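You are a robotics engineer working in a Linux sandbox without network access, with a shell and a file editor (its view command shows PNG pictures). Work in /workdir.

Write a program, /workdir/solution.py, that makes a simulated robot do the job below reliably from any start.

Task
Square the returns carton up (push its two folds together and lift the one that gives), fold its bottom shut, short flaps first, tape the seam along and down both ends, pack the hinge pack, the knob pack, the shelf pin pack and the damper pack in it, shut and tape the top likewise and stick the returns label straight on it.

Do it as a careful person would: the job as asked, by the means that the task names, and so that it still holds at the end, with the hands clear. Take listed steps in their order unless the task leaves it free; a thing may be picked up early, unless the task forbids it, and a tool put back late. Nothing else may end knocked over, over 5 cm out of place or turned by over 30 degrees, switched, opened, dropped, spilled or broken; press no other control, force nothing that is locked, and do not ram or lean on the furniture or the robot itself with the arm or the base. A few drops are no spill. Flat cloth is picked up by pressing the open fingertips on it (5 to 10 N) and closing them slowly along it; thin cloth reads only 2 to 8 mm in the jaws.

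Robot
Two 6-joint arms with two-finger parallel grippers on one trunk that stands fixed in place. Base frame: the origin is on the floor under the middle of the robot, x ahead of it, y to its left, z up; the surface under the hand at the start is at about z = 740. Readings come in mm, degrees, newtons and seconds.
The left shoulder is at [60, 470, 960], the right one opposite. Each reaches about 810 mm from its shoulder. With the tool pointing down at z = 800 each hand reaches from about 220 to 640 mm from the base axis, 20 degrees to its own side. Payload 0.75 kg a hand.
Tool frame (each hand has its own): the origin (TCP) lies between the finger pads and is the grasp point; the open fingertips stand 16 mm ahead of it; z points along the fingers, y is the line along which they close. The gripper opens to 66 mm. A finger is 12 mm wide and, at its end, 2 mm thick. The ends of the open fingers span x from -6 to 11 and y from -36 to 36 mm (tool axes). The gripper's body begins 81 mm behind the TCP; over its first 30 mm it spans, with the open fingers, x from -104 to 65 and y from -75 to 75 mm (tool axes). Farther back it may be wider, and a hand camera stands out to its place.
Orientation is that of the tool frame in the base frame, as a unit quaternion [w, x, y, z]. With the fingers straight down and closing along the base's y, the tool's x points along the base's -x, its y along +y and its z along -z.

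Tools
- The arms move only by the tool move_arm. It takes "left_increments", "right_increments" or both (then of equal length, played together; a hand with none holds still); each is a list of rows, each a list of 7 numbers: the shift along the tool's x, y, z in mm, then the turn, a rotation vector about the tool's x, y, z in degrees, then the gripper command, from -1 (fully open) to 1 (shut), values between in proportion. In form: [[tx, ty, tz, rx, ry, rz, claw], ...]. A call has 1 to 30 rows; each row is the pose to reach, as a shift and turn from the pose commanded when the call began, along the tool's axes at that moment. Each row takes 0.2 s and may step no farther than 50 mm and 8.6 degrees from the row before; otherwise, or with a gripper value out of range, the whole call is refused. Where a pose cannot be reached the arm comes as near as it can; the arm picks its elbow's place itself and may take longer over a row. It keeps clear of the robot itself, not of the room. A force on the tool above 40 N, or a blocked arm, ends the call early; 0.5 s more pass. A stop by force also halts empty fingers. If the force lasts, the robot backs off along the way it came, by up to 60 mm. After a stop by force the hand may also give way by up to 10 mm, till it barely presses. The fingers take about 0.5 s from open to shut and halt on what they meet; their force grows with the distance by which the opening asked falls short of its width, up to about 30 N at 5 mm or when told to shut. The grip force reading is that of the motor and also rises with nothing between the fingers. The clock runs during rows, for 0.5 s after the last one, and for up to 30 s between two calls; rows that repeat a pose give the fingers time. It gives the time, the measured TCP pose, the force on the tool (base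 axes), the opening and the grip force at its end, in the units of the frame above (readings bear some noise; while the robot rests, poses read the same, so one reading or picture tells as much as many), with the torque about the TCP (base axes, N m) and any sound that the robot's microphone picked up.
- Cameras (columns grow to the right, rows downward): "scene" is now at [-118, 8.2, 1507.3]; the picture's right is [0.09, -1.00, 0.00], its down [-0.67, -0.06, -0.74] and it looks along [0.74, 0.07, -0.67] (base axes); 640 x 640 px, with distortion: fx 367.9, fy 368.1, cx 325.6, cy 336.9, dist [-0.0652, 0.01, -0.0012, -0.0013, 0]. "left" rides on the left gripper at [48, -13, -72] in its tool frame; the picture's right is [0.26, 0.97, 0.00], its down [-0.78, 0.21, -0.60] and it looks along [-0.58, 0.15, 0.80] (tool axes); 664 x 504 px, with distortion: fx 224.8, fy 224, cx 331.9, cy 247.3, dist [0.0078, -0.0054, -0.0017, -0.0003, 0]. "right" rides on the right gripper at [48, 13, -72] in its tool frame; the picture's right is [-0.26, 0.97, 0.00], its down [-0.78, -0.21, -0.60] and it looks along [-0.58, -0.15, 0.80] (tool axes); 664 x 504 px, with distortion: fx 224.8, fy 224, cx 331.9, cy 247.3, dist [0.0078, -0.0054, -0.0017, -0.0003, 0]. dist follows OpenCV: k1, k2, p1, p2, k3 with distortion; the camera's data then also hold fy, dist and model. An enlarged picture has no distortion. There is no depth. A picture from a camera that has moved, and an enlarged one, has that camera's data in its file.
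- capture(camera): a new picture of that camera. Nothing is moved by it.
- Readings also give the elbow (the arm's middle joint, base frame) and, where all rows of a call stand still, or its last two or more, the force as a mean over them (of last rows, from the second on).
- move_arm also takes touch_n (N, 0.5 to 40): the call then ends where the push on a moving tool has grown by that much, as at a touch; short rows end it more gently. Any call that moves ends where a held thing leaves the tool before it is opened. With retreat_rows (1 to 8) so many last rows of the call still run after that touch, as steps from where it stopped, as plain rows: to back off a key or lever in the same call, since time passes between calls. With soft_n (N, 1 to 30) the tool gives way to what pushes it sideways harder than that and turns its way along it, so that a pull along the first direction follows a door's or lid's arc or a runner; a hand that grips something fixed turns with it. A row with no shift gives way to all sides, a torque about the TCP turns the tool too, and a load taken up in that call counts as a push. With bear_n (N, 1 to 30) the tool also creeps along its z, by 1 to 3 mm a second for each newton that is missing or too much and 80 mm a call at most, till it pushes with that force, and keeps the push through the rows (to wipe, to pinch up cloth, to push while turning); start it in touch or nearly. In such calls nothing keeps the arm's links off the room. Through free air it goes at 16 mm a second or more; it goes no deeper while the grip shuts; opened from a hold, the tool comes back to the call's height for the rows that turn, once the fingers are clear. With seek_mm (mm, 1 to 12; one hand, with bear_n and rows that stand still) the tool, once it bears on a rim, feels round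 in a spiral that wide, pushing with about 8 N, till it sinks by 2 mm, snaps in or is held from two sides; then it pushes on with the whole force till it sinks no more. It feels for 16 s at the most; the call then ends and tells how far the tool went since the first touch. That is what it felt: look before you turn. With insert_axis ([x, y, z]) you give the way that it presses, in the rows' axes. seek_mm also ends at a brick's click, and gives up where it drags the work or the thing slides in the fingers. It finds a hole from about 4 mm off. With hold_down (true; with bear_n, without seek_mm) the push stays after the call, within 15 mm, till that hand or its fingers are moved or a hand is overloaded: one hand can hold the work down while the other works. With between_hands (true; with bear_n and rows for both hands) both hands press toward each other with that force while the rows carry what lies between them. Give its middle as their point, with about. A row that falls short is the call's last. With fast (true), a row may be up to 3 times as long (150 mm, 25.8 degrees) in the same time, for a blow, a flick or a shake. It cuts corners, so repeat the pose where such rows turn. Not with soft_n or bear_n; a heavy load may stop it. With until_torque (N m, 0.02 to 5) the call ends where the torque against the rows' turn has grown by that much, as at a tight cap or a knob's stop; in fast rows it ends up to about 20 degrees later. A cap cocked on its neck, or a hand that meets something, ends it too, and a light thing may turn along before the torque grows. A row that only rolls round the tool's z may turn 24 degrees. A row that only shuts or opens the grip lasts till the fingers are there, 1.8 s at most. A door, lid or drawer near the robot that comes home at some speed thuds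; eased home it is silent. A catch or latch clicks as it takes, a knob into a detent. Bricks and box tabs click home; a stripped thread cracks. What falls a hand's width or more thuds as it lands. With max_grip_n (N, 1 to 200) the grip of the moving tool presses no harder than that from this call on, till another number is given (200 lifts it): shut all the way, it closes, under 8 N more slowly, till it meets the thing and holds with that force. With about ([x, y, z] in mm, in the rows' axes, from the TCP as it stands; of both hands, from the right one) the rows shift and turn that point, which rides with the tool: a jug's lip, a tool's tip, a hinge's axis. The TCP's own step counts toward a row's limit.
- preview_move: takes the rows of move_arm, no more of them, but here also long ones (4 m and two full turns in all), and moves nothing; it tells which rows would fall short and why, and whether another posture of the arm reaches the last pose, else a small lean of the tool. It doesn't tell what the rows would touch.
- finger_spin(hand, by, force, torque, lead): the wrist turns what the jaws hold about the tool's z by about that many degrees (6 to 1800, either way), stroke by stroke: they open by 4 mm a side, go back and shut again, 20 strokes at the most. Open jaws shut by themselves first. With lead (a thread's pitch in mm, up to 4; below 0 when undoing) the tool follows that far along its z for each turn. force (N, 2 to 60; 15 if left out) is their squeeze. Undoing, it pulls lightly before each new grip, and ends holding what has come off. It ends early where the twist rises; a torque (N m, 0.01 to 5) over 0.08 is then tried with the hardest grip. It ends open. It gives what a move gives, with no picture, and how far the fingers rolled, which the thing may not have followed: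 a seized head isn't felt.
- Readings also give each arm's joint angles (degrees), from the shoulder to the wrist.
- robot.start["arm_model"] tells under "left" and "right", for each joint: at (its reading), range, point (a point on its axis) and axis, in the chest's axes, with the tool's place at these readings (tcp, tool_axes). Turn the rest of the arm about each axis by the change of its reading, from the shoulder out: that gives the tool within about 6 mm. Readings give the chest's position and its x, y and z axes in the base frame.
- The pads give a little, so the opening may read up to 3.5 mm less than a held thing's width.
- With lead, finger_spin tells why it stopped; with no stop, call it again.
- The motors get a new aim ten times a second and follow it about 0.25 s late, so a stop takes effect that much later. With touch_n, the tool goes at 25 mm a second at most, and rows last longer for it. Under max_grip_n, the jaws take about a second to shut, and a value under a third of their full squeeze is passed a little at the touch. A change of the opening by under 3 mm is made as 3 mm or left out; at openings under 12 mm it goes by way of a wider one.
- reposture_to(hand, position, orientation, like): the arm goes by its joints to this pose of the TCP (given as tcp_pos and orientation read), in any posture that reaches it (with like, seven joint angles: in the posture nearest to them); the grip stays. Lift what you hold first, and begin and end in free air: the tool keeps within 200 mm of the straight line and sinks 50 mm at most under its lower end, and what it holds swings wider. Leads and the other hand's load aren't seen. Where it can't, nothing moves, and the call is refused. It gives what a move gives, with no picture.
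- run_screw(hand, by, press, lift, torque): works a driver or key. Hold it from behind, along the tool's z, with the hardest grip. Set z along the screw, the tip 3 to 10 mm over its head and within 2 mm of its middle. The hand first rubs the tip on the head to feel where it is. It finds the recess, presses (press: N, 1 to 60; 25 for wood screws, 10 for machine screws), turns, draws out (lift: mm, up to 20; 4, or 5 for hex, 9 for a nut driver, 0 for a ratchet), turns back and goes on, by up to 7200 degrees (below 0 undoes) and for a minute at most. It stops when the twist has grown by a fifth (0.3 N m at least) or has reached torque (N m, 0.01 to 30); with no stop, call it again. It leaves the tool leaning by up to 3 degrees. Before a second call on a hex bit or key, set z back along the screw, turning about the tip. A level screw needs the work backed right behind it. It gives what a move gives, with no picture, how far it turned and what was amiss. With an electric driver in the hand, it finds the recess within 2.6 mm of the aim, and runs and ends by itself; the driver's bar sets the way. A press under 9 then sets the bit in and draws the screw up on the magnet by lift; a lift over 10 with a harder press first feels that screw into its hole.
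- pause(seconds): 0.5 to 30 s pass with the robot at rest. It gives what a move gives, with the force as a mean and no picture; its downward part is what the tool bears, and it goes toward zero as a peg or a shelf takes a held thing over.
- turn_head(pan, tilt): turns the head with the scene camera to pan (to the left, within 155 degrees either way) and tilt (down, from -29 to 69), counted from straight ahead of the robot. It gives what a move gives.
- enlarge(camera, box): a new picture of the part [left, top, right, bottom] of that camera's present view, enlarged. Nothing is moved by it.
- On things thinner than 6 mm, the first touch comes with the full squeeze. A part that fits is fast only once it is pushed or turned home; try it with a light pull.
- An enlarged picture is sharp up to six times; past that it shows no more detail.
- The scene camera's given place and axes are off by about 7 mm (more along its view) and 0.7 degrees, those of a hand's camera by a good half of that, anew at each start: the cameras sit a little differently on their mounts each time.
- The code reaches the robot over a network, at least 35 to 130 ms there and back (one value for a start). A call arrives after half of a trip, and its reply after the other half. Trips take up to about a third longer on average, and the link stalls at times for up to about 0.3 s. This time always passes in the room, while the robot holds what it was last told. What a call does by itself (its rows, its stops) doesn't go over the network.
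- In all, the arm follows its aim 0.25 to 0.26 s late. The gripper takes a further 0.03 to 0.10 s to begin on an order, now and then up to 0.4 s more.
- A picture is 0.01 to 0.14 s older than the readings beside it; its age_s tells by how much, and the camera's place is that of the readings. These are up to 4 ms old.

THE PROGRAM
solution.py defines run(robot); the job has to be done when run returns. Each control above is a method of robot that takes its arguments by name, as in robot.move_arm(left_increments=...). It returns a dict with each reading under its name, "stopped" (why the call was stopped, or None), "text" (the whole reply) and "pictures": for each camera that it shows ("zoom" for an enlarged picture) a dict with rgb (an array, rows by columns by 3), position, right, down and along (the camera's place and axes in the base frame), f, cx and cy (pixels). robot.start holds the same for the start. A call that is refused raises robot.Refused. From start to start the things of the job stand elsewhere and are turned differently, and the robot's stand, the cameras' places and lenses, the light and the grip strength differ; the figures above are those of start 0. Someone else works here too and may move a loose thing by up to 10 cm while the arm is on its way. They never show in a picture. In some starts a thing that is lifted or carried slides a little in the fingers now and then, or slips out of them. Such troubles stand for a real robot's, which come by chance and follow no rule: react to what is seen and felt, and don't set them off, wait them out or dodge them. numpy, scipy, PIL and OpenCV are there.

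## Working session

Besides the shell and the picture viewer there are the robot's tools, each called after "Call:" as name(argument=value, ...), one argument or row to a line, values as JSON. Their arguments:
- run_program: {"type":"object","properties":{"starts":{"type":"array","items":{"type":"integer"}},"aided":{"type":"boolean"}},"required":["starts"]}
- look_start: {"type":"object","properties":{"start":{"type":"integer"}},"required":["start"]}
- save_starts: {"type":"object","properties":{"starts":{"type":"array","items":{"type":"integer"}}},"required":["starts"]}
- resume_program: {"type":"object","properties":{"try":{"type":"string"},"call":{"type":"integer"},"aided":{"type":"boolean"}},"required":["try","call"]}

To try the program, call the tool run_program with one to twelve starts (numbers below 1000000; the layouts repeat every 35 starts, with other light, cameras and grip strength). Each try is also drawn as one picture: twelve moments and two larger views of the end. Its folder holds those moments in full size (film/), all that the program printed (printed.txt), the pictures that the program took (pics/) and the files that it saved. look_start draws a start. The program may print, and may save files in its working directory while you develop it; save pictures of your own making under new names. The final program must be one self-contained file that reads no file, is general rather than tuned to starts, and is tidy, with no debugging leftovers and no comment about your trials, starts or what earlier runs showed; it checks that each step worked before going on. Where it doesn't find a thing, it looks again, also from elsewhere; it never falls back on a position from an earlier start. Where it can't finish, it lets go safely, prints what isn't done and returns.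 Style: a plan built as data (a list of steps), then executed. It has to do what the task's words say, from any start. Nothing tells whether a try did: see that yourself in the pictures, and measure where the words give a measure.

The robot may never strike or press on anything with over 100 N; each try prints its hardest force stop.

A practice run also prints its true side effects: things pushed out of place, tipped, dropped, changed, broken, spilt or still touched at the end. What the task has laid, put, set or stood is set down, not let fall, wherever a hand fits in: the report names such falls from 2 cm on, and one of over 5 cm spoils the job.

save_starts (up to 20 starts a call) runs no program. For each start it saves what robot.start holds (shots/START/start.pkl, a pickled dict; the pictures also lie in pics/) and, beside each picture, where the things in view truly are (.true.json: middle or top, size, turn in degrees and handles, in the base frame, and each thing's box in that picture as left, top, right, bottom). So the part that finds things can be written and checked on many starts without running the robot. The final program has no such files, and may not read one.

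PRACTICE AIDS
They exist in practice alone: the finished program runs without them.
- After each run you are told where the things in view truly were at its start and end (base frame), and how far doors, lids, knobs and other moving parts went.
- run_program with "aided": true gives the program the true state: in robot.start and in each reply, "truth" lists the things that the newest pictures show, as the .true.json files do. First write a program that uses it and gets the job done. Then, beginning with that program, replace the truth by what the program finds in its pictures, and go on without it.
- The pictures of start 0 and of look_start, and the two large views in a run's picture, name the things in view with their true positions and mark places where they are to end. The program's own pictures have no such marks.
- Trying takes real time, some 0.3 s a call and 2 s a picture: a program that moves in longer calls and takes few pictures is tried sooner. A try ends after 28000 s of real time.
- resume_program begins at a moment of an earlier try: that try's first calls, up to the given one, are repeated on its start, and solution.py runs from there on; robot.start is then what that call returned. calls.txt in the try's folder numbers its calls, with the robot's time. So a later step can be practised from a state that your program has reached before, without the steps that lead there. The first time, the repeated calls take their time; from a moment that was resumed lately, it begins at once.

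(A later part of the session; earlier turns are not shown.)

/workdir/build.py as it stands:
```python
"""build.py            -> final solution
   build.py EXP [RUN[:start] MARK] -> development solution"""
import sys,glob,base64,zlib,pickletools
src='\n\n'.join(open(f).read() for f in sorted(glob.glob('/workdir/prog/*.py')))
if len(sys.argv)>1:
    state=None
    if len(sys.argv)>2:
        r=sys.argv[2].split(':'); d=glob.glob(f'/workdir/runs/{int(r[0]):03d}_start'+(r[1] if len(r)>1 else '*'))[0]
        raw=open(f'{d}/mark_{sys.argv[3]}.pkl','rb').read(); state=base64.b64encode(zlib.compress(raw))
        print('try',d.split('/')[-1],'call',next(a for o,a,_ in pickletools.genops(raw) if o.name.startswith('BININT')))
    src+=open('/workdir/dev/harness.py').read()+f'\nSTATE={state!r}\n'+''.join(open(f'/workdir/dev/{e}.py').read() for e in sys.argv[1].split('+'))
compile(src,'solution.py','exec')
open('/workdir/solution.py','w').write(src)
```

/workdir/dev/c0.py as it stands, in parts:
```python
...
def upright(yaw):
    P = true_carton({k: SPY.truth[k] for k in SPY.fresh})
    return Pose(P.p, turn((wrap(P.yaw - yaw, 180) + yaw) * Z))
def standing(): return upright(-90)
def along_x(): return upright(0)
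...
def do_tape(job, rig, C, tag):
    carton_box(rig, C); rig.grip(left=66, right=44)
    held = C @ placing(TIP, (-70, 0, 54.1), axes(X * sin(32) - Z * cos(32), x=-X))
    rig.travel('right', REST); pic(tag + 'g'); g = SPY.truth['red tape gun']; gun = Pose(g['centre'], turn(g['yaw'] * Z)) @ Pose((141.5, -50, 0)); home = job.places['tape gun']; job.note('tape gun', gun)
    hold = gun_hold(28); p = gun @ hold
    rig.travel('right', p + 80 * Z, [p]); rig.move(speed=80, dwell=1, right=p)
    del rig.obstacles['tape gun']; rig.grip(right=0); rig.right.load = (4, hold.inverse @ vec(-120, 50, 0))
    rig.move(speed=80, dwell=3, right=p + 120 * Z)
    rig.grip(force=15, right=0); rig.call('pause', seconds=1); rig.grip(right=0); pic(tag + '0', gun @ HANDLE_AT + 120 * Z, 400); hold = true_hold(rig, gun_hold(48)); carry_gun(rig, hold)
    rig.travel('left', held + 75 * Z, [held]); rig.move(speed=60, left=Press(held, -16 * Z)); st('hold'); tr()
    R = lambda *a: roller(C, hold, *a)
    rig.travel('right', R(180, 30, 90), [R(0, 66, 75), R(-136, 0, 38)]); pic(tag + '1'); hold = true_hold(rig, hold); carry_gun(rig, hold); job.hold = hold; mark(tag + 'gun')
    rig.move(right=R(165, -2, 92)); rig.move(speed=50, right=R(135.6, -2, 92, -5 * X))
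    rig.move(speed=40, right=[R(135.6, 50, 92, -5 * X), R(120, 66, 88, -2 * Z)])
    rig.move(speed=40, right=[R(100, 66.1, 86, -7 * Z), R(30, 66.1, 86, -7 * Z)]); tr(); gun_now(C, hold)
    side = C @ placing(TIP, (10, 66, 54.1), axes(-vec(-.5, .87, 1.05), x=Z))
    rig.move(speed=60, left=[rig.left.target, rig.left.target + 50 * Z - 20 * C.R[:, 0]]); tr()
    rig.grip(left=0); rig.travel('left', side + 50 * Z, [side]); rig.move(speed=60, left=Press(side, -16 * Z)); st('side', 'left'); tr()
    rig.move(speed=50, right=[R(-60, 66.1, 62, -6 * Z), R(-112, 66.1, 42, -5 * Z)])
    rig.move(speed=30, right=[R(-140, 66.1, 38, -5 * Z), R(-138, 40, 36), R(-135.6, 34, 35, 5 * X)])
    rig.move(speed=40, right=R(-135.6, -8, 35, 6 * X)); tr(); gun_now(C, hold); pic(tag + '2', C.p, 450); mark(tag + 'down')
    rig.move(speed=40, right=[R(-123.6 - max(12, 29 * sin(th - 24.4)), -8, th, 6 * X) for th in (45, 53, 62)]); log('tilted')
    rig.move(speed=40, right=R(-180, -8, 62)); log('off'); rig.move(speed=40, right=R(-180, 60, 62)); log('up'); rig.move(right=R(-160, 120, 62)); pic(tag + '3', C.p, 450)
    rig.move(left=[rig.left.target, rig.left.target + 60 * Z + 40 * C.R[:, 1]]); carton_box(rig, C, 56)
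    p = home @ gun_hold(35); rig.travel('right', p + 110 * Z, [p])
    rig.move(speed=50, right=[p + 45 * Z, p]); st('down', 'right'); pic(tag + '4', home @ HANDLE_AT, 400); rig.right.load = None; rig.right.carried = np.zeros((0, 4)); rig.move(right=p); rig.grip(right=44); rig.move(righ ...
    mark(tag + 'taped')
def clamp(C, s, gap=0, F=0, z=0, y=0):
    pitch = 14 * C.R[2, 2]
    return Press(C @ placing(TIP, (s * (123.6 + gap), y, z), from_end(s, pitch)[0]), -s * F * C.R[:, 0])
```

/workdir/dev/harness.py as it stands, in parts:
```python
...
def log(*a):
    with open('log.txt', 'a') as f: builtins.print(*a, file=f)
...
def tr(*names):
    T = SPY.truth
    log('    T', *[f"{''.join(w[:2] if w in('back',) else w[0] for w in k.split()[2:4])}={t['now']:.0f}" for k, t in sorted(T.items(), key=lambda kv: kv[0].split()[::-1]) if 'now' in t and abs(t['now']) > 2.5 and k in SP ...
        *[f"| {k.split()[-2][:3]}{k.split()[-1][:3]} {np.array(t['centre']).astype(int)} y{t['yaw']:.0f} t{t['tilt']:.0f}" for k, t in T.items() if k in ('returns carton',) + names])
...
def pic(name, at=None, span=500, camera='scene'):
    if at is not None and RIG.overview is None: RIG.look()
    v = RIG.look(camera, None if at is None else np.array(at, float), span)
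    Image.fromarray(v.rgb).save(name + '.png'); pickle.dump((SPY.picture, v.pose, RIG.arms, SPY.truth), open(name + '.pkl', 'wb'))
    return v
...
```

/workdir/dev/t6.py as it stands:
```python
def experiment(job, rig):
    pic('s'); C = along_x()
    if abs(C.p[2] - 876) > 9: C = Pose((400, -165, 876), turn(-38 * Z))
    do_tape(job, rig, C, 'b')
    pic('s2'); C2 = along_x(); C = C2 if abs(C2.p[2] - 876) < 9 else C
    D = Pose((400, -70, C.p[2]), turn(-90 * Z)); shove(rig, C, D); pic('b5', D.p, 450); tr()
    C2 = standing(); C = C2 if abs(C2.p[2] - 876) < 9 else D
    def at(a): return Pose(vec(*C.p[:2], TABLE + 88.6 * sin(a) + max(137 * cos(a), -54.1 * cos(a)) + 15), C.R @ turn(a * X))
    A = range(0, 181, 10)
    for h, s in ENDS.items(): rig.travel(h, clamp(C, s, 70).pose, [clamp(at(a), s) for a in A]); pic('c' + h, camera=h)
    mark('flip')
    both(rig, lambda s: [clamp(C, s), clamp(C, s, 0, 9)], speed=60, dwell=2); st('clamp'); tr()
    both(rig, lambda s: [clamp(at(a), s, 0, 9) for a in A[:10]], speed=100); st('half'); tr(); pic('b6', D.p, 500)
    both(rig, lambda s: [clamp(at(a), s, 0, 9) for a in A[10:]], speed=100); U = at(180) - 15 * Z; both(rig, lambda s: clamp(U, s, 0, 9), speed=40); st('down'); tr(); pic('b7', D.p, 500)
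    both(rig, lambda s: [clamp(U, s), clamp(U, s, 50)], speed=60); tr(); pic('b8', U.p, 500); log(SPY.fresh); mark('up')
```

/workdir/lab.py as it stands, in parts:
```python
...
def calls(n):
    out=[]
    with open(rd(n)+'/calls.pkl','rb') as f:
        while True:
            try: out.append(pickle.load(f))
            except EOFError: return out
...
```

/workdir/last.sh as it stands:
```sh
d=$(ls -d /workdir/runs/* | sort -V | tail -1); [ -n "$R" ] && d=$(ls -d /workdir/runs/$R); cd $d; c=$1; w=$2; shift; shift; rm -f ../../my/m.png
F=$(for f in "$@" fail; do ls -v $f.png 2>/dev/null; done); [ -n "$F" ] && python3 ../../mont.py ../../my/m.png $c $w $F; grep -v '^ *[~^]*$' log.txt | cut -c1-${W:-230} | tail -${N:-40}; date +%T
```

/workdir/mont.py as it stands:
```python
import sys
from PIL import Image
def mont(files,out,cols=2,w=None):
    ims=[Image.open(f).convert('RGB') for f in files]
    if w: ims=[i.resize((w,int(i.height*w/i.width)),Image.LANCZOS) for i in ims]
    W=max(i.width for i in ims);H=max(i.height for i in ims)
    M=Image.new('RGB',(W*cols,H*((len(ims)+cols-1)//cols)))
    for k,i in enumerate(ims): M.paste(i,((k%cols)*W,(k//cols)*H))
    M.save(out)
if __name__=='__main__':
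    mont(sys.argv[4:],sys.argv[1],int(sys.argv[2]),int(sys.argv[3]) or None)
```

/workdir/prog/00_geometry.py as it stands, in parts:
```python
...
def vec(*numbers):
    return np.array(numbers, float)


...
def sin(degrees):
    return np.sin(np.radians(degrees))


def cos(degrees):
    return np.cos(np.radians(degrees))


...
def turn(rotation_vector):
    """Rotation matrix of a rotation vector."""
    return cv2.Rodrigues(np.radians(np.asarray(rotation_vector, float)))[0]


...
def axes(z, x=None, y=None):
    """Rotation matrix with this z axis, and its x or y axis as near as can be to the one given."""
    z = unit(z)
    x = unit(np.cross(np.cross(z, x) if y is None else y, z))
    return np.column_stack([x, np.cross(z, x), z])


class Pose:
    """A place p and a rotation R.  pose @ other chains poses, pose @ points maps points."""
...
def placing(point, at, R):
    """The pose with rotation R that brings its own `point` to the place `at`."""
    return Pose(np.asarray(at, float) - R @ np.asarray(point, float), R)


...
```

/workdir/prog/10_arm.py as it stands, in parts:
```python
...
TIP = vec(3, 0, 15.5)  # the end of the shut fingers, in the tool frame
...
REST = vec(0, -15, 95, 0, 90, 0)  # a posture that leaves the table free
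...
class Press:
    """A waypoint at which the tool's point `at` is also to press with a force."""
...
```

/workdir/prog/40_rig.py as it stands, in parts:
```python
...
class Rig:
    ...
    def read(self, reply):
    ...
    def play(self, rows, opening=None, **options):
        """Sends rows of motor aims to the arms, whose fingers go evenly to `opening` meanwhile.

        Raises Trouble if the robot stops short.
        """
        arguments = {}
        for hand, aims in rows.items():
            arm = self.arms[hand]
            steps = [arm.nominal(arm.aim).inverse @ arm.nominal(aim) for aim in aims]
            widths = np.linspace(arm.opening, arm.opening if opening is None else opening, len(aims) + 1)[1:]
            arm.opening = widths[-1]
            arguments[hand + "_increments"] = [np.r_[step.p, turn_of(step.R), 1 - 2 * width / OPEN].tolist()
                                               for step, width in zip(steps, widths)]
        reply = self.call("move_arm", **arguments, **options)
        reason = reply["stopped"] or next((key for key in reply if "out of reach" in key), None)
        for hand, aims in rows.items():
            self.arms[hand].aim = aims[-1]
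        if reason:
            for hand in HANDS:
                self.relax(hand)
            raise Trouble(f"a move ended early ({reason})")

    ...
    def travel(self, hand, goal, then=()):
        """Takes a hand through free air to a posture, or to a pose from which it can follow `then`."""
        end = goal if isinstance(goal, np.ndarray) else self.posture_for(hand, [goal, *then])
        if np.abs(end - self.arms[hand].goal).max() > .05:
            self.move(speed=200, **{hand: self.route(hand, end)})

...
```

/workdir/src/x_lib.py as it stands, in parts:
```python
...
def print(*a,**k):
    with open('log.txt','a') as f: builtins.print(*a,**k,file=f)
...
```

```bash
cd /workdir && sed -i 's/placing(TIP, (10, 66, 54.1)/placing(TIP, (-40, 64, 54.1)/' dev/c0.py && python3 build.py c0+t6 48 turned && V=1 python3 dry.py | cut -c1-150 | grep -v '^    T'
```

```text
try 048_start0 call 100
   hold change [100.    3.9 -82.2  -0.5 -18.3  -0.7]
#116 t36 hold: l [ 335 -110  911] e[ -5.6   8.9 -33.8] q[0.1 1.7 2.  0.4 0.8 0.2] F[0 0 0] w66 ; r [ 439 -555  895] e[ 6.  -3.  11.7] q[-0.1 -1.1 -0.8
    !! #117 right near table: -14
   hold change [ 182.6  -48.7 -154.6   51.3  -51.4  147.3]
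== mark bgun #119 t47
   hold change [  81.5  -67.5 -292.6   47.6  -75.9  124.7]
   roller [28.4 -7.8 54.2] th 85.6 n [  0.5 -57.3   1.4]
#127 t70 side: l [404 -66 889] e[ -5.3  11.1 -50.7] q[-0.1  3.2  2.  -1.3  0.5 -0.2] F[0 0 0] w0
   hold change [-245.7  -40.  -427.4   67.1  -45.1   74.6]
   roller [-104.3   -2.1   -4. ] th 32.1 n [ -2.9 -57.2   0.2]
== mark bdown #132 t84
tilted
off
up
    !! #139 right near table: -17
    !! #141 right near table: -82
    !! #141 right near table: -124
#141 t112 down: r [ 437 -553  763] e[3.9 0.3 0.1] q[ 0.   0.4 -0.5  0.3  0.6 -0.1] F[0 0 0] w0
== mark btaped #145 t117
Traceback (most recent call last):
  File "/workdir/solution.py", line 870, in run
    try: experiment(JOB, RIG)
         ~~~~~~~~~~^^^^^^^^^^
  File "/workdir/solution.py", line 993, in experiment
    D = Pose((400, -70, C.p[2]), turn(-90 * Z)); shove(rig, C, D); pic('b5', D.p, 450); tr()
                                                 ~~~~~^^^^^^^^^^^
  File "/workdir/solution.py", line 954, in shove
    for h, s in ENDS.items(): rig.travel(h, at_corner(C, s, 50).pose, [at_corner(C.toward(D, k / 6), s) for k in range(7)])
                              ~~~~~~~~~~^^^^^^^^^^^^^^^^^^^^^^^^^^^^^^^^^^^^^^^^^^^^^^^^^^^^^^^^^^^^^^^^^^^^^^^^^^^^^^^^^^^
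  File "/workdir/solution.py", line 738, in travel
    end = goal if isinstance(goal, np.ndarray) else self.posture_for(hand, [goal, *then])
                                                    ~~~~~~~~~~~~~~~~^^^^^^^^^^^^^^^^^^^^^
  File "/workdir/solution.py", line 734, in posture_for
    raise Unreachable(f"the {hand} hand cannot work at {poses[-1].p.round()}")
sol.Unreachable: the left hand cannot work at [473.  44. 901.]
```

```bash
cd /workdir && cat >> dev/c0.py <<'E'
def at_corner(C, s, gap=0, F=0, z=15, pitch=25):
    b = 40 if s > 0 else 25; d = s * vec(cos(b), -sin(b), 0)
    return Press(C @ placing(TIP, s * vec(123.6 - 33 * sin(b), -88.6 + 33 * cos(b), 0) + z * Z + (gap + 2) * d, axes(-d * cos(pitch) - Z * sin(pitch), x=-Z)), -F * s * C.R @ vec(cos(35), -sin(35), 0))
E
python3 build.py c0+t6 48 turned && V=1 python3 dry.py | cut -c1-150 | grep -v '^    T' | tail -n +19
```

```text
try 048_start0 call 100
== mark btaped #145 t117
    !! #149 left wrist singular [39. 22. 95. -7.  3. 62.]
    !! #150 right wrist singular [-32.   8. 129.  30.   6.  81.]
    !! #156 left near stand: -23
Traceback (most recent call last):
  File "/workdir/solution.py", line 870, in run
    try: experiment(JOB, RIG)
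         ~~~~~~~~~~^^^^^^^^^^
  File "/workdir/solution.py", line 1000, in experiment
    for h, s in ENDS.items(): rig.travel(h, clamp(C, s, 70).pose, [clamp(at(a), s) for a in A]); pic('c' + h, camera=h)
                              ~~~~~~~~~~^^^^^^^^^^^^^^^^^^^^^^^^^^^^^^^^^^^^^^^^^^^^^^^^^^^^^^^
  File "/workdir/solution.py", line 738, in travel
    end = goal if isinstance(goal, np.ndarray) else self.posture_for(hand, [goal, *then])
                                                    ~~~~~~~~~~~~~~~~^^^^^^^^^^^^^^^^^^^^^
  File "/workdir/solution.py", line 734, in posture_for
    raise Unreachable(f"the {hand} hand cannot work at {poses[-1].p.round()}")
sol.Unreachable: the right hand cannot work at [ 509. -250.  816.]
```

```bash
cd /workdir && cat >> dev/c0.py <<'E'
def seen(E, name='s'):
    pic(name, E.p, 480)
    if 'Fake' in globals(): return E
    C = upright(E.yaw); log('  seen', C.p, round(C.yaw, 1)); tr()
    return C if abs(C.p[2] - E.p[2]) < 9 else E
_true_hold = true_hold
def true_hold(rig, hold): return hold if 'Fake' in globals() else _true_hold(rig, hold)
E
python3 - <<'E'
s=open('/workdir/dev/t6.py').read()
s=s.replace("""pic('s'); C = along_x()
    if abs(C.p[2] - 876) > 9: C = Pose((400, -165, 876), turn(-38 * Z))""","C = seen(Pose((400, -165, 876), turn(-38 * Z)))")
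s=s.replace("pic('s2'); C2 = along_x(); C = C2 if abs(C2.p[2] - 876) < 9 else C","C = seen(C, 's2')")
s=s.replace("""; pic('b5', D.p, 450); tr()
    C2 = standing(); C = C2 if abs(C2.p[2] - 876) < 9 else D""","; C = seen(D, 'b5')")
open('/workdir/dev/t6.py','w').write(s)
E
python3 build.py c0+t6 48 turned && python3 dry.py | cut -c1-150
```

```text
try 048_start0 call 100
    !! #141 right near table: -42
    !! #149 left wrist singular [39. 22. 95. -7.  3. 62.]
    !! #150 right wrist singular [-31.   9. 128.  25.   3.  80.]
    !! #157 left wrist singular [21. 21. 83.  2. -5. 76.]
    !! #159 right wrist singular [ 20.   1. 147.  13.  -3.  -0.]
    !! #163 left near hinge pack: 1
    !! #165 left near hinge pack: 1
    !! #165 left near hinge pack: -7
    !! #166 left near hinge pack: -14
    !! #168 left near hinge pack: -14
    !! #168 left near hinge pack: -14
```

```bash
cd /workdir && sed -i 's/def clamp(C, s, gap=0, F=0, z=0, y=0)/def clamp(C, s, gap=0, F=0, z=-15, y=0)/; s/pitch = 14 \* C.R/pitch = 18 * C.R/' dev/c0.py && sed -i 's/Pose((400, -70, C.p/Pose((380, -100, C.p/' dev/t6.py && python3 build.py c0+t6 48 turned && python3 dry.py | cut -c1-150
```

```text
try 048_start0 call 100
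    !! #141 right near table: -42
    !! #149 left wrist singular [39. 22. 95. -7.  3. 62.]
    !! #150 right wrist singular [-31.   9. 128.  25.   3.  80.]
    !! #154 right near stand: -16
    !! #157 left wrist singular [26. 18. 71.  4. -5. 94.]
    !! #160 right near stand: -16
    !! #160 right wrist singular [ 31. -19. 156.  -4.  -6.  23.]
    !! #164 left near hinge pack: -4
    !! #166 left near hinge pack: -4
    !! #167 left near hinge pack: -0
    !! #169 left near hinge pack: -0
    !! #169 left near hinge pack: -0
```

```bash
cd /workdir && sed -i 's/b = 40 if s > 0 else 25/b = 25/' dev/c0.py && sed -i 's/Pose((380, -100, C.p/Pose((400, -100, C.p/' dev/t6.py && python3 build.py c0+t6 48 turned && python3 dry.py | cut -c1-150
```

```text
try 048_start0 call 100
    !! #141 right near table: -42
    !! #149 left wrist singular [39. 22. 95. -7.  3. 62.]
    !! #157 left wrist singular [25. 23. 80.  6. -4. 79.]
    !! #163 left near hinge pack: -2
    !! #165 left near hinge pack: -2
    !! #166 left near hinge pack: -0
    !! #168 left near hinge pack: -0
    !! #168 left near hinge pack: -0
```

Call:
resume_program(
  try="048_start0",
  call=100,
  aided=true,
)

```text
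start 0: the program ran to its end; ended at 218 s after 5 calls; force stops 0; side effects: none; picture: runs/049_start0/film.png
truly, at the start (base frame, mm): returns carton middle [450.0, -65.0, 742.0], turned -90.0 degrees; hinge pack middle [348.0, 120.0, 759.0], turned -171.0 degrees; returns carton inside top [405.0, -65.0, 828.0], turned -90.0 degrees; knob pack middle [331.0, 227.0, 758.0], turned 142.0 degrees; shelf pin pack middle [495.0, 147.0, 755.0], turned -100.0 degrees; damper pack middle [528.0, 309.0, 756.0], turned 36.0 degrees; returns label middle [595.0, 180.0, 815.0], turned -90.0 degrees; returns carton front bottom flap middle [356.0, -65.0, 742.0], turned to 0.0 degrees (shut 90.0, open 0.0); returns carton left bottom flap middle [360.0, -30.0, 749.0], turned to 0.0 degrees (shut 90.0, open 0.0); returns carton back bottom flap middle [356.0, -235.0, 752.0], turned to 0.0 degrees (shut 90.0, open 0.0); label feeder middle [621.0, 180.0, 777.0], turned -90.0 degrees; returns carton left wall middle [450.0, -30.0, 749.0], turned to 2.0 degrees (shut 90.0, open 0.0); returns carton back wall middle [450.0, -235.0, 752.0], turned to 178.0 degrees (shut 90.0, open 0.0); returns carton left top flap middle [540.0, -30.0, 749.0], turned to 0.0 degrees (shut 90.0, open 0.0); returns carton front top flap middle [544.0, -65.0, 742.0], turned to 0.0 degrees (shut 90.0, open 0.0); returns carton back top flap middle [544.0, -235.0, 752.0], turned to 0.0 degrees (shut 90.0, open 0.0)
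truly, at the end (base frame, mm): returns carton middle [345.0, -232.0, 876.0], turned -37.0 degrees; hinge pack middle [349.0, 114.0, 759.0], turned -175.0 degrees; returns carton inside top [397.0, -163.0, 921.0], turned -37.0 degrees; knob pack middle [331.0, 227.0, 758.0], turned 142.0 degrees; shelf pin pack middle [495.0, 147.0, 755.0], turned -100.0 degrees; damper pack middle [528.0, 309.0, 756.0], turned 36.0 degrees; returns label middle [595.0, 180.0, 815.0], turned -90.0 degrees; returns carton left wall middle [303.0, -91.0, 876.0], turned to 87.7 degrees (shut 90.0, open 0.0); returns carton left bottom flap middle [337.0, -118.0, 924.0], turned to 88.9 degrees (shut 90.0, open 0.0); returns carton back wall middle [455.0, -98.0, 876.0], turned to 92.3 degrees (shut 90.0, open 0.0); returns carton left top flap middle [303.0, -91.0, 787.0], turned to -0.2 degrees (shut 90.0, open 0.0); returns carton back bottom flap middle [435.0, -125.0, 954.0], turned to 52.1 degrees (shut 90.0, open 0.0); returns carton back top flap middle [455.0, -98.0, 783.0], turned to 0.8 degrees (shut 90.0, open 0.0); returns carton front bottom flap middle [365.0, -205.0, 954.0], turned to 52.2 degrees (shut 90.0, open 0.0); returns carton right bottom flap middle [464.0, -211.0, 924.0], turned to 88.9 degrees (shut 90.0, open 0.0); returns carton front top flap middle [345.0, -232.0, 783.0], turned to 0.1 degrees (shut 90.0, open 0.0)
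truly, parts that move: returns carton front bottom flap turns from 90 (shut) to 0 (open) degrees: 0 at the start, -1.4 to 90 on the way, 52.2 at the end; returns carton left bottom flap turns from 90 (shut) to 0 (open) degrees: 0 at the start, 0 to 103.4 on the way, 88.9 at the end; returns carton back bottom flap turns from 90 (shut) to 0 (open) degrees: 0 at the start, 0 to 90 on the way, 52.1 at the end; returns carton left wall turns from 90 (shut) to 0 (open) degrees: 2 at the start, 2 to 87.8 on the way, 87.7 at the end; returns carton back wall turns from 90 (shut) to 0 (open) degrees: 178 at the start, 92.2 to 178 on the way, 92.3 at the end; returns carton left top flap turns from 90 (shut) to 0 (open) degrees: 0 at the start, -0.2 to 0 on the way, -0.2 at the end; returns carton front top flap turns from 90 (shut) to 0 (open) degrees: 0 at the start, 0 to 1.3 on the way, 0.1 at the end; returns carton back top flap turns from 90 (shut) to 0 (open) degrees: 0 at the start, 0 to 1.4 on the way, 0.8 at the end
```

```bash
cd /workdir && W=170 N=60 ./last.sh 4 340 'b[0-9]' 'c*t'
```

```text
  seen [ 400.  -165.   876.3] -37.9
    T bab=52 fb=52 lb=89 rb=89 lw=88 | retcar [ 345 -232  876] y-37 t90
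Traceback (most recent call last):
  File "solution.py", line 870, in run
    try: experiment(JOB, RIG)
  File "solution.py", line 1000, in experiment
    do_tape(job, rig, C, 'b')
  File "solution.py", line 961, in do_tape
    rig.travel('right', REST); pic(tag + 'g'); g = SPY.truth['red tape gun']; gun = Pose(g['centre'], turn(g['yaw'] * Z)) @ Pose((141.5, -50, 0)); home = job.places['tape
KeyError: 'red tape gun'
    T bab=52 fb=52 lb=89 rb=89 lw=88 | retcar [ 345 -232  876] y-37 t90
05:03:54
```

View /workdir/my/m.png

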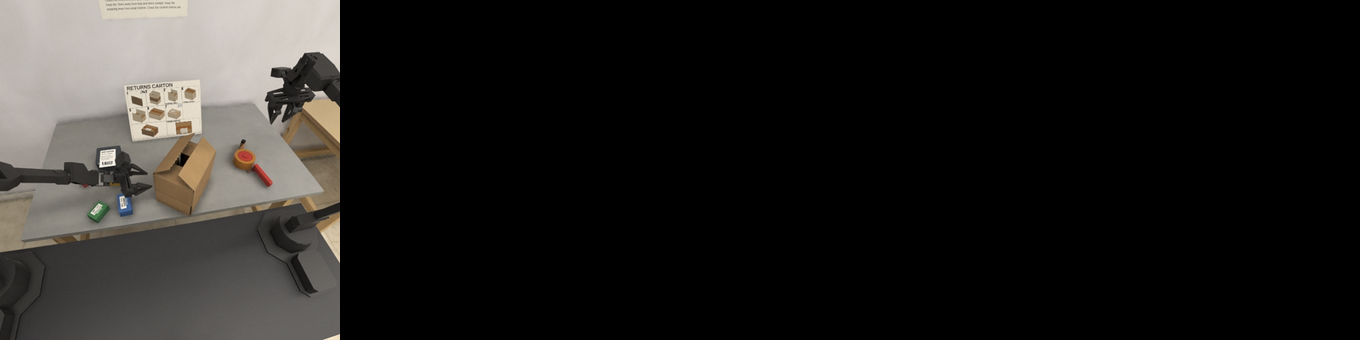

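```bash
cd /workdir && sed -i "s/pic(tag + 'g')/pic(tag + 'g', job.places['tape gun'] @ ROLL_AT, 400)/" dev/c0.py && python3 build.py c0+t6 48 turned && python3 dry.py | grep -v '!!'
```

```text
try 048_start0 call 100
```

Call:
resume_program(
  try="048_start0",
  call=100,
  aided=true,
)

```text
start 0: the program ran to its end; ended at 218 s after 5 calls; force stops 0; side effects: none; picture: runs/050_start0/film.png
truly, at the start (base frame, mm): returns carton middle [450.0, -65.0, 742.0], turned -90.0 degrees; hinge pack middle [348.0, 120.0, 759.0], turned -171.0 degrees; returns carton inside top [405.0, -65.0, 828.0], turned -90.0 degrees; knob pack middle [331.0, 227.0, 758.0], turned 142.0 degrees; shelf pin pack middle [495.0, 147.0, 755.0], turned -100.0 degrees; damper pack middle [528.0, 309.0, 756.0], turned 36.0 degrees; returns label middle [595.0, 180.0, 815.0], turned -90.0 degrees; returns carton front bottom flap middle [356.0, -65.0, 742.0], turned to 0.0 degrees (shut 90.0, open 0.0); returns carton left bottom flap middle [360.0, -30.0, 749.0], turned to 0.0 degrees (shut 90.0, open 0.0); returns carton back bottom flap middle [356.0, -235.0, 752.0], turned to 0.0 degrees (shut 90.0, open 0.0); label feeder middle [621.0, 180.0, 777.0], turned -90.0 degrees; returns carton left wall middle [450.0, -30.0, 749.0], turned to 2.0 degrees (shut 90.0, open 0.0); returns carton back wall middle [450.0, -235.0, 752.0], turned to 178.0 degrees (shut 90.0, open 0.0); returns carton left top flap middle [540.0, -30.0, 749.0], turned to 0.0 degrees (shut 90.0, open 0.0); returns carton front top flap middle [544.0, -65.0, 742.0], turned to 0.0 degrees (shut 90.0, open 0.0); returns carton back top flap middle [544.0, -235.0, 752.0], turned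 to 0.0 degrees (shut 90.0, open 0.0)
truly, at the end (base frame, mm): returns carton middle [345.0, -232.0, 876.0], turned -37.0 degrees; hinge pack middle [349.0, 114.0, 759.0], turned -175.0 degrees; returns carton inside top [397.0, -163.0, 921.0], turned -37.0 degrees; knob pack middle [331.0, 227.0, 758.0], turned 142.0 degrees; shelf pin pack middle [495.0, 147.0, 755.0], turned -100.0 degrees; damper pack middle [528.0, 309.0, 756.0], turned 36.0 degrees; returns label middle [595.0, 180.0, 815.0], turned -90.0 degrees; returns carton left wall middle [303.0, -91.0, 876.0], turned to 87.7 degrees (shut 90.0, open 0.0); returns carton left bottom flap middle [337.0, -118.0, 924.0], turned to 88.9 degrees (shut 90.0, open 0.0); returns carton back wall middle [455.0, -98.0, 876.0], turned to 92.3 degrees (shut 90.0, open 0.0); returns carton left top flap middle [303.0, -91.0, 787.0], turned to -0.2 degrees (shut 90.0, open 0.0); returns carton back bottom flap middle [435.0, -125.0, 954.0], turned to 52.1 degrees (shut 90.0, open 0.0); returns carton back top flap middle [455.0, -98.0, 783.0], turned to 0.8 degrees (shut 90.0, open 0.0); returns carton front bottom flap middle [365.0, -205.0, 954.0], turned to 52.2 degrees (shut 90.0, open 0.0); returns carton right bottom flap middle [464.0, -211.0, 924.0], turned to 88.9 degrees (shut 90.0, open 0.0); returns carton front top flap middle [345.0, -232.0, 783.0], turned to 0.1 degrees (shut 90.0, open 0.0)
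truly, parts that move: returns carton front bottom flap turns from 90 (shut) to 0 (open) degrees: 0 at the start, 0 to 52.2 on the way, 52.2 at the end; returns carton left bottom flap turns from 90 (shut) to 0 (open) degrees: 0 at the start, 0 to 88.9 on the way, 88.9 at the end; returns carton back bottom flap turns from 90 (shut) to 0 (open) degrees: 0 at the start, 0 to 52.1 on the way, 52.1 at the end; returns carton left wall turns from 90 (shut) to 0 (open) degrees: 2 at the start, 2 to 87.7 on the way, 87.7 at the end; returns carton back wall turns from 90 (shut) to 0 (open) degrees: 178 at the start, 92.3 to 178 on the way, 92.3 at the end; returns carton left top flap turns from 90 (shut) to 0 (open) degrees: 0 at the start, -0.2 to 0 on the way, -0.2 at the end; returns carton front top flap turns from 90 (shut) to 0 (open) degrees: 0 at the start, 0 to 0.1 on the way, 0.1 at the end; returns carton back top flap turns from 90 (shut) to 0 (open) degrees: 0 at the start, 0 to 0.8 on the way, 0.8 at the end
```

```bash
cd /workdir && W=170 N=60 ./last.sh 4 340 'b[0-9]' 'c*t'
```

```text
  seen [ 400.2 -165.1  876.3] -37.9
    T bab=52 fb=52 lb=89 rb=89 lw=88 | retcar [ 345 -232  876] y-37 t90
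Traceback (most recent call last):
  File "solution.py", line 870, in run
    try: experiment(JOB, RIG)
  File "solution.py", line 1000, in experiment
    do_tape(job, rig, C, 'b')
  File "solution.py", line 961, in do_tape
    rig.travel('right', REST); pic(tag + 'g', job.places['tape gun'] @ ROLL_AT, 400); g = SPY.truth['red tape gun']; gun = Pose(g['centre'], turn(g['yaw'] * Z)) @ Pose((1
KeyError: 'red tape gun'
    T bab=52 fb=52 lb=89 rb=89 lw=88 | retcar [ 345 -232  876] y-37 t90
05:05:03
```

View /workdir/my/m.png

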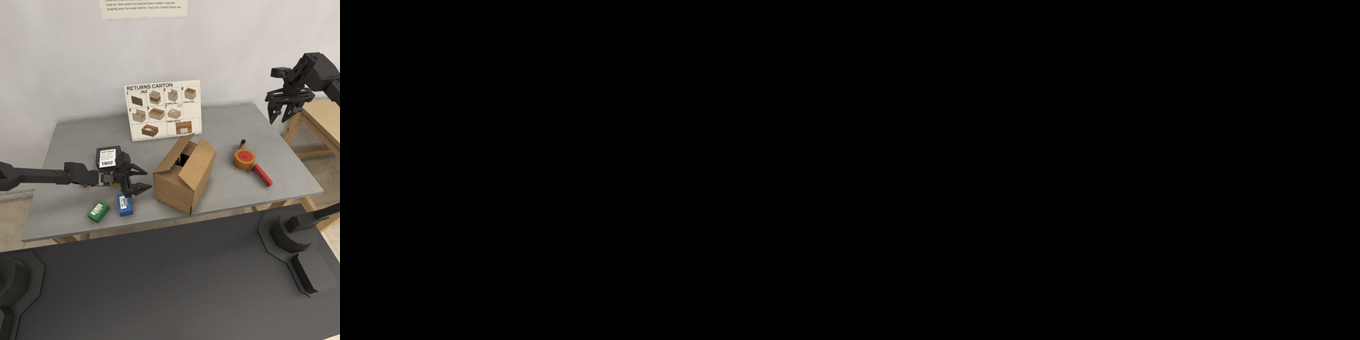

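```bash
cd /workdir && python3 - <<'E'
exec(open('lab.py').read())
for r in (50,):
  for n,name,k,rep in calls(r):
    print(n,name,k if name!='move_arm' else '',[t['name'].replace('returns carton','c') for t in rep.get('truth',[]) if 'flap' not in t['name'] and 'wall' not in t['name']], len(rep.get('truth',[])))
for r in (40,43):
  for n,name,k,rep in calls(r):
    if name in('capture','enlarge'): print(r,n,name,k.get('box'),[t['name'].replace('returns carton','c') for t in rep.get('truth',[]) if 'carton' not in t['name']], len(rep.get('truth',[])))
E
```

```text
101 enlarge {'camera': 'scene', 'box': [244, 206, 458, 421]} ['c', 'hinge pack', 'knob pack', 'shelf pin pack', 'damper pack', 'returns label'] 16
102 move_arm  ['c', 'hinge pack', 'knob pack', 'shelf pin pack', 'damper pack', 'returns label'] 16
103 move_arm  ['c', 'hinge pack', 'knob pack', 'shelf pin pack', 'damper pack', 'returns label'] 16
104 enlarge {'camera': 'scene', 'box': [390, 221, 536, 367]} ['c', 'hinge pack', 'knob pack', 'shelf pin pack', 'damper pack', 'returns label'] 16
105 capture {'camera': 'scene'} ['c', 'hinge pack', 'knob pack', 'shelf pin pack', 'damper pack', 'returns label'] 16
40 96 capture None ['hinge pack', 'knob pack', 'shelf pin pack', 'damper pack', 'returns label'] 16
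40 102 enlarge [187, 184, 425, 421] ['hinge pack', 'knob pack', 'shelf pin pack', 'damper pack', 'returns label'] 16
40 106 enlarge [223, 184, 461, 422] ['hinge pack', 'knob pack', 'shelf pin pack', 'damper pack', 'returns label'] 16
40 110 enlarge [227, 185, 466, 424] ['hinge pack', 'knob pack', 'shelf pin pack', 'damper pack', 'returns label'] 16
40 116 enlarge [419, 246, 575, 402] ['hinge pack', 'knob pack', 'shelf pin pack', 'damper pack', 'returns label', 'red tape gun'] 16
40 118 enlarge [429, 205, 602, 378] ['hinge pack', 'knob pack', 'shelf pin pack', 'damper pack', 'returns label', 'red tape gun'] 16
40 122 enlarge [429, 205, 602, 378] ['hinge pack', 'knob pack', 'shelf pin pack', 'damper pack', 'returns label', 'red tape gun'] 16
40 125 capture None ['hinge pack', 'knob pack', 'damper pack', 'returns label', 'red tape gun'] 16
43 126 capture None ['hinge pack', 'knob pack', 'shelf pin pack', 'damper pack', 'returns label', 'red tape gun'] 16
43 131 enlarge [270, 202, 445, 378] ['hinge pack', 'knob pack', 'shelf pin pack', 'damper pack', 'returns label', 'red tape gun'] 16
43 139 enlarge [236, 236, 429, 429] ['hinge pack', 'knob pack', 'shelf pin pack', 'damper pack', 'returns label', 'red tape gun'] 16
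43 141 enlarge [236, 236, 429, 429] ['hinge pack', 'knob pack', 'shelf pin pack', 'damper pack', 'returns label', 'red tape gun'] 16
43 143 enlarge [236, 236, 429, 429] ['hinge pack', 'knob pack', 'shelf pin pack', 'damper pack', 'returns label', 'red tape gun'] 16
43 145 enlarge [236, 236, 429, 429] ['hinge pack', 'knob pack', 'shelf pin pack', 'damper pack', 'returns label', 'red tape gun'] 16
43 147 enlarge [236, 236, 429, 429] ['hinge pack', 'knob pack', 'shelf pin pack', 'damper pack', 'returns label', 'red tape gun'] 16
43 149 enlarge [236, 236, 429, 429] ['hinge pack', 'knob pack', 'shelf pin pack', 'damper pack', 'returns label', 'red tape gun'] 16
43 151 enlarge [236, 236, 429, 429] ['hinge pack', 'knob pack', 'shelf pin pack', 'damper pack', 'returns label', 'red tape gun'] 16
```

View /workdir/runs/050_start0/bg.png

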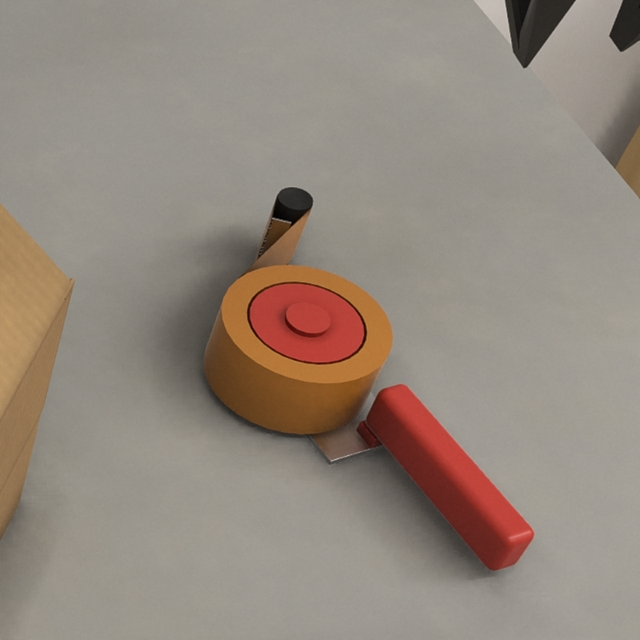

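```bash
cd /workdir && python3 - <<'E'
import re
s=open('/workdir/dev/c0.py').read()
i=s.index("    rig.travel('right', REST); pic(tag + 'g'"); j=s.index('\n',i)
s=s[:i]+"    gun = home = job.places['tape gun']"+s[j:]
open('/workdir/dev/c0.py','w').write(s)
E
python3 build.py c0+t6 48 turned && python3 dry.py | grep -v '!!'
```

```text
try 048_start0 call 100
```

Call:
resume_program(
  try="048_start0",
  call=100,
  aided=true,
)

```text
start 0: the program ran to its end; ended at 398 s after 67 calls; force stops 0; side effects: none; picture: runs/051_start0/film.png
truly, at the start (base frame, mm): returns carton middle [450.0, -65.0, 742.0], turned -90.0 degrees; hinge pack middle [348.0, 120.0, 759.0], turned -171.0 degrees; returns carton inside top [405.0, -65.0, 828.0], turned -90.0 degrees; knob pack middle [331.0, 227.0, 758.0], turned 142.0 degrees; shelf pin pack middle [495.0, 147.0, 755.0], turned -100.0 degrees; damper pack middle [528.0, 309.0, 756.0], turned 36.0 degrees; returns label middle [595.0, 180.0, 815.0], turned -90.0 degrees; returns carton front bottom flap middle [356.0, -65.0, 742.0], turned to 0.0 degrees (shut 90.0, open 0.0); returns carton left bottom flap middle [360.0, -30.0, 749.0], turned to 0.0 degrees (shut 90.0, open 0.0); returns carton back bottom flap middle [356.0, -235.0, 752.0], turned to 0.0 degrees (shut 90.0, open 0.0); label feeder middle [621.0, 180.0, 777.0], turned -90.0 degrees; returns carton left wall middle [450.0, -30.0, 749.0], turned to 2.0 degrees (shut 90.0, open 0.0); returns carton back wall middle [450.0, -235.0, 752.0], turned to 178.0 degrees (shut 90.0, open 0.0); returns carton left top flap middle [540.0, -30.0, 749.0], turned to 0.0 degrees (shut 90.0, open 0.0); returns carton front top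 flap middle [544.0, -65.0, 742.0], turned to 0.0 degrees (shut 90.0, open 0.0); returns carton back top flap middle [544.0, -235.0, 752.0], turned to 0.0 degrees (shut 90.0, open 0.0)
truly, at the end (base frame, mm): returns carton middle [344.0, -104.0, 742.0], turned -87.0 degrees; hinge pack middle [355.0, 115.0, 759.0], turned -175.0 degrees; returns carton inside top [299.0, -106.0, 828.0], turned -87.0 degrees; knob pack middle [331.0, 227.0, 758.0], turned 142.0 degrees; shelf pin pack middle [495.0, 147.0, 755.0], turned -100.0 degrees; damper pack middle [528.0, 309.0, 756.0], turned 36.0 degrees; returns label middle [595.0, 180.0, 815.0], turned -90.0 degrees; returns carton right top flap middle [439.0, -224.0, 828.0], turned to 1.5 degrees (shut 90.0, open 0.0); returns carton left top flap middle [428.0, 17.0, 829.0], turned to 1.5 degrees (shut 90.0, open 0.0); returns carton right wall middle [349.0, -229.0, 829.0], turned to 87.7 degrees (shut 90.0, open 0.0); returns carton left wall middle [339.0, 14.0, 829.0], turned to 87.7 degrees (shut 90.0, open 0.0); returns carton right bottom flap middle [301.0, -188.0, 830.0], turned to 89.9 degrees (shut 90.0, open 0.0); returns carton left bottom flap middle [294.0, -31.0, 827.0], turned to 89.9 degrees (shut 90.0, open 0.0); returns carton front top flap middle [437.0, -100.0, 742.0], turned to 1.0 degrees (shut 90.0, open 0.0); returns carton back top flap middle [438.0, -107.0, 914.0], turned to 1.3 degrees (shut 90.0, open 0.0); returns carton front bottom flap middle [293.0, -106.0, 785.0], turned to 90.2 degrees (shut 90.0, open 0.0)
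truly, parts that move: returns carton front bottom flap turns from 90 (shut) to 0 (open) degrees: 0 at the start, 0 to 90.3 on the way, 90.2 at the end; returns carton left bottom flap turns from 90 (shut) to 0 (open) degrees: 0 at the start, 0 to 90 on the way, 89.9 at the end; returns carton back bottom flap turns from 90 (shut) to 0 (open) degrees: 0 at the start, 0 to 90.3 on the way, 90.2 at the end; returns carton left wall turns from 90 (shut) to 0 (open) degrees: 2 at the start, 2 to 87.8 on the way, 87.7 at the end; returns carton back wall turns from 90 (shut) to 0 (open) degrees: 178 at the start, 92.2 to 178 on the way, 92.3 at the end; returns carton left top flap turns from 90 (shut) to 0 (open) degrees: 0 at the start, -0.2 to 2.2 on the way, 1.5 at the end; returns carton front top flap turns from 90 (shut) to 0 (open) degrees: 0 at the start, -2.1 to 1.6 on the way, 1 at the end; returns carton back top flap turns from 90 (shut) to 0 (open) degrees: 0 at the start, -4.3 to 1.3 on the way, 1.3 at the end
```

```bash
cd /workdir && W=170 N=60 ./last.sh 4 340 'b[0-9]' 'c*t'
```

```text
  seen [ 400.2 -165.1  876.3] -37.9
    T bab=52 fb=52 lb=89 rb=89 lw=88 | retcar [ 345 -232  876] y-37 t90
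   hold change [-3.9 -2.1 -0.  -0.4  1.1 -1.9]
#114 t248 hold: l [ 340 -115  946] e[-0.9  3.1  0.7] q[ 0.  -0.5  0.6 -0.   0.5 -0.1] F[-1 -3 18] w64.9 ; r [ 435 -553  884] e[1.8 0.3 0.9] q[ 0.2  0.1 -0.3 -0.3 -0.1  0.
    T bab=90 fb=90 lb=90 rb=90 lw=88 | retcar [ 344 -233  876] y-37 t90
   hold change [ 0.7  3.2 -0.1  0.8 -0.2  1.1]
== mark bgun #117 t260
#121 move_arm: heard: rip, rip
    T bab=90 fb=90 lb=90 rb=90 lw=88 | retcar [ 344 -233  876] y-37 t90
   hold change [ 0.6  0.  -0.1 -1.   0.2  0.5]
   roller [37.6 -2.7 64.4] th 84.6 n [ -0.3 -57.3   0.1]
    T bab=90 fb=90 lb=90 rb=90 lw=88 | retcar [ 344 -233  876] y-37 t90
#125 move_arm: heard: rip
#125 t283 side: l [407 -77 941] e[-3.  -0.   1.1] q[ 0.   0.1 -0.4  0.2  1.   0.4] F[-1  4 24] w0.0
    T bab=90 fb=90 lb=90 rb=90 bat=-4 lw=88 | retcar [ 340 -238  876] y-37 t90
#126 move_arm: heard: rip, rip
#127 move_arm: heard: rip, rip
#128 move_arm: heard: snap, rip
#129 move_arm: heard: rip
    T bab=90 fb=90 lb=90 rb=90 bat=-4 lw=88 | retcar [ 341 -239  876] y-37 t90
   hold change [ 0.8 -0.7 -0.3  1.  -1.  -0.4]
   roller [-135.3   -1.8  -10. ] th 36.0 n [ -1.4 -57.3  -0. ]
== mark bdown #130 t296
#131 move_arm: heard: snap
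tilted
off
up
    !! #139 right near table: -43
#139 t324 down: r [ 435 -554  764] e[ 1.8 -0.5  1.7] q[-0.3 -0.1 -0.2 -0.9  0.5 -0.1] F[-3  0  2] w21.8
    T bab=90 fb=90 lb=90 rb=90 lw=88 | retcar [ 345 -236  876] y-37 t90 | tapgun [ 478 -530  769] y10 t0
== mark btaped #143 t329
  seen [ 400.2 -169.   876.2] -38.1
    T bab=90 fb=90 lb=90 rb=90 lw=88 | retcar [ 345 -236  876] y-37 t90
  seen [ 398.8 -102.5  876.3] -87.4
    T bab=90 fb=90 lb=90 rb=90 lw=88 | retcar [ 312 -104  876] y-87 t90
== mark flip #159 t382
#160 t386 clamp: l [391  38 859] e[-1.3  1.2 -4. ] q[ 0.1  0.2  0.4  0.3 -0.2 -0.4] F[-4 14  1] w66.0 ; r [ 406 -243  864] e[ 1.4 -1.8  0.5] q[-0.3 -0.  -0.2 -0.2  0.1 -0
    T bab=90 fb=90 lb=90 rb=90 lw=88 | retcar [ 313 -107  876] y-85 t90
    !! #161 left near hinge pack: -4
#161 t390 half: l [409  35 854] e[-1.2 -2.7 10.1] q[ 0.3 -0.8  0.1  0.5  0.7  0.8] F[-7 16 15] w64.9 ; r [ 425 -244  848] e[ 2.3 -2.9  4.3] q[-0.5 -0.4  0.1  0.2  0.5  0.
    T bab=90 fb=90 lb=90 rb=90 lw=88 | retcar [ 356 -109  876] y-84 t90
    !! #163 left near hinge pack: -4
    !! #164 left near hinge pack: -0
#164 t396 down: l [391  35 815] e[-1.6 -0.1 -1.3] q[ 0.1  0.1  0.  -0.3  0.  -0.6] F[-4 14  4] w66.0 ; r [ 404 -243  815] e[-1.3 -2.9 -1.6] q[-0.4  0.1  0.1 -0.7  0.  -0.
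    T fb=90 lb=90 rb=90 lw=88 | retcar [ 344 -104  742] y-87 t0
    !! #166 left near hinge pack: -0
    !! #166 left near hinge pack: -0
    T fb=90 lb=90 rb=90 lw=88 | retcar [ 344 -104  742] y-87 t0
['returns carton', 'hinge pack', 'returns carton inside', 'knob pack', 'shelf pin pack', 'damper pack', 'returns label', 'returns carton right top flap', 'returns carton 
== mark up #167 t398
05:12:12
```

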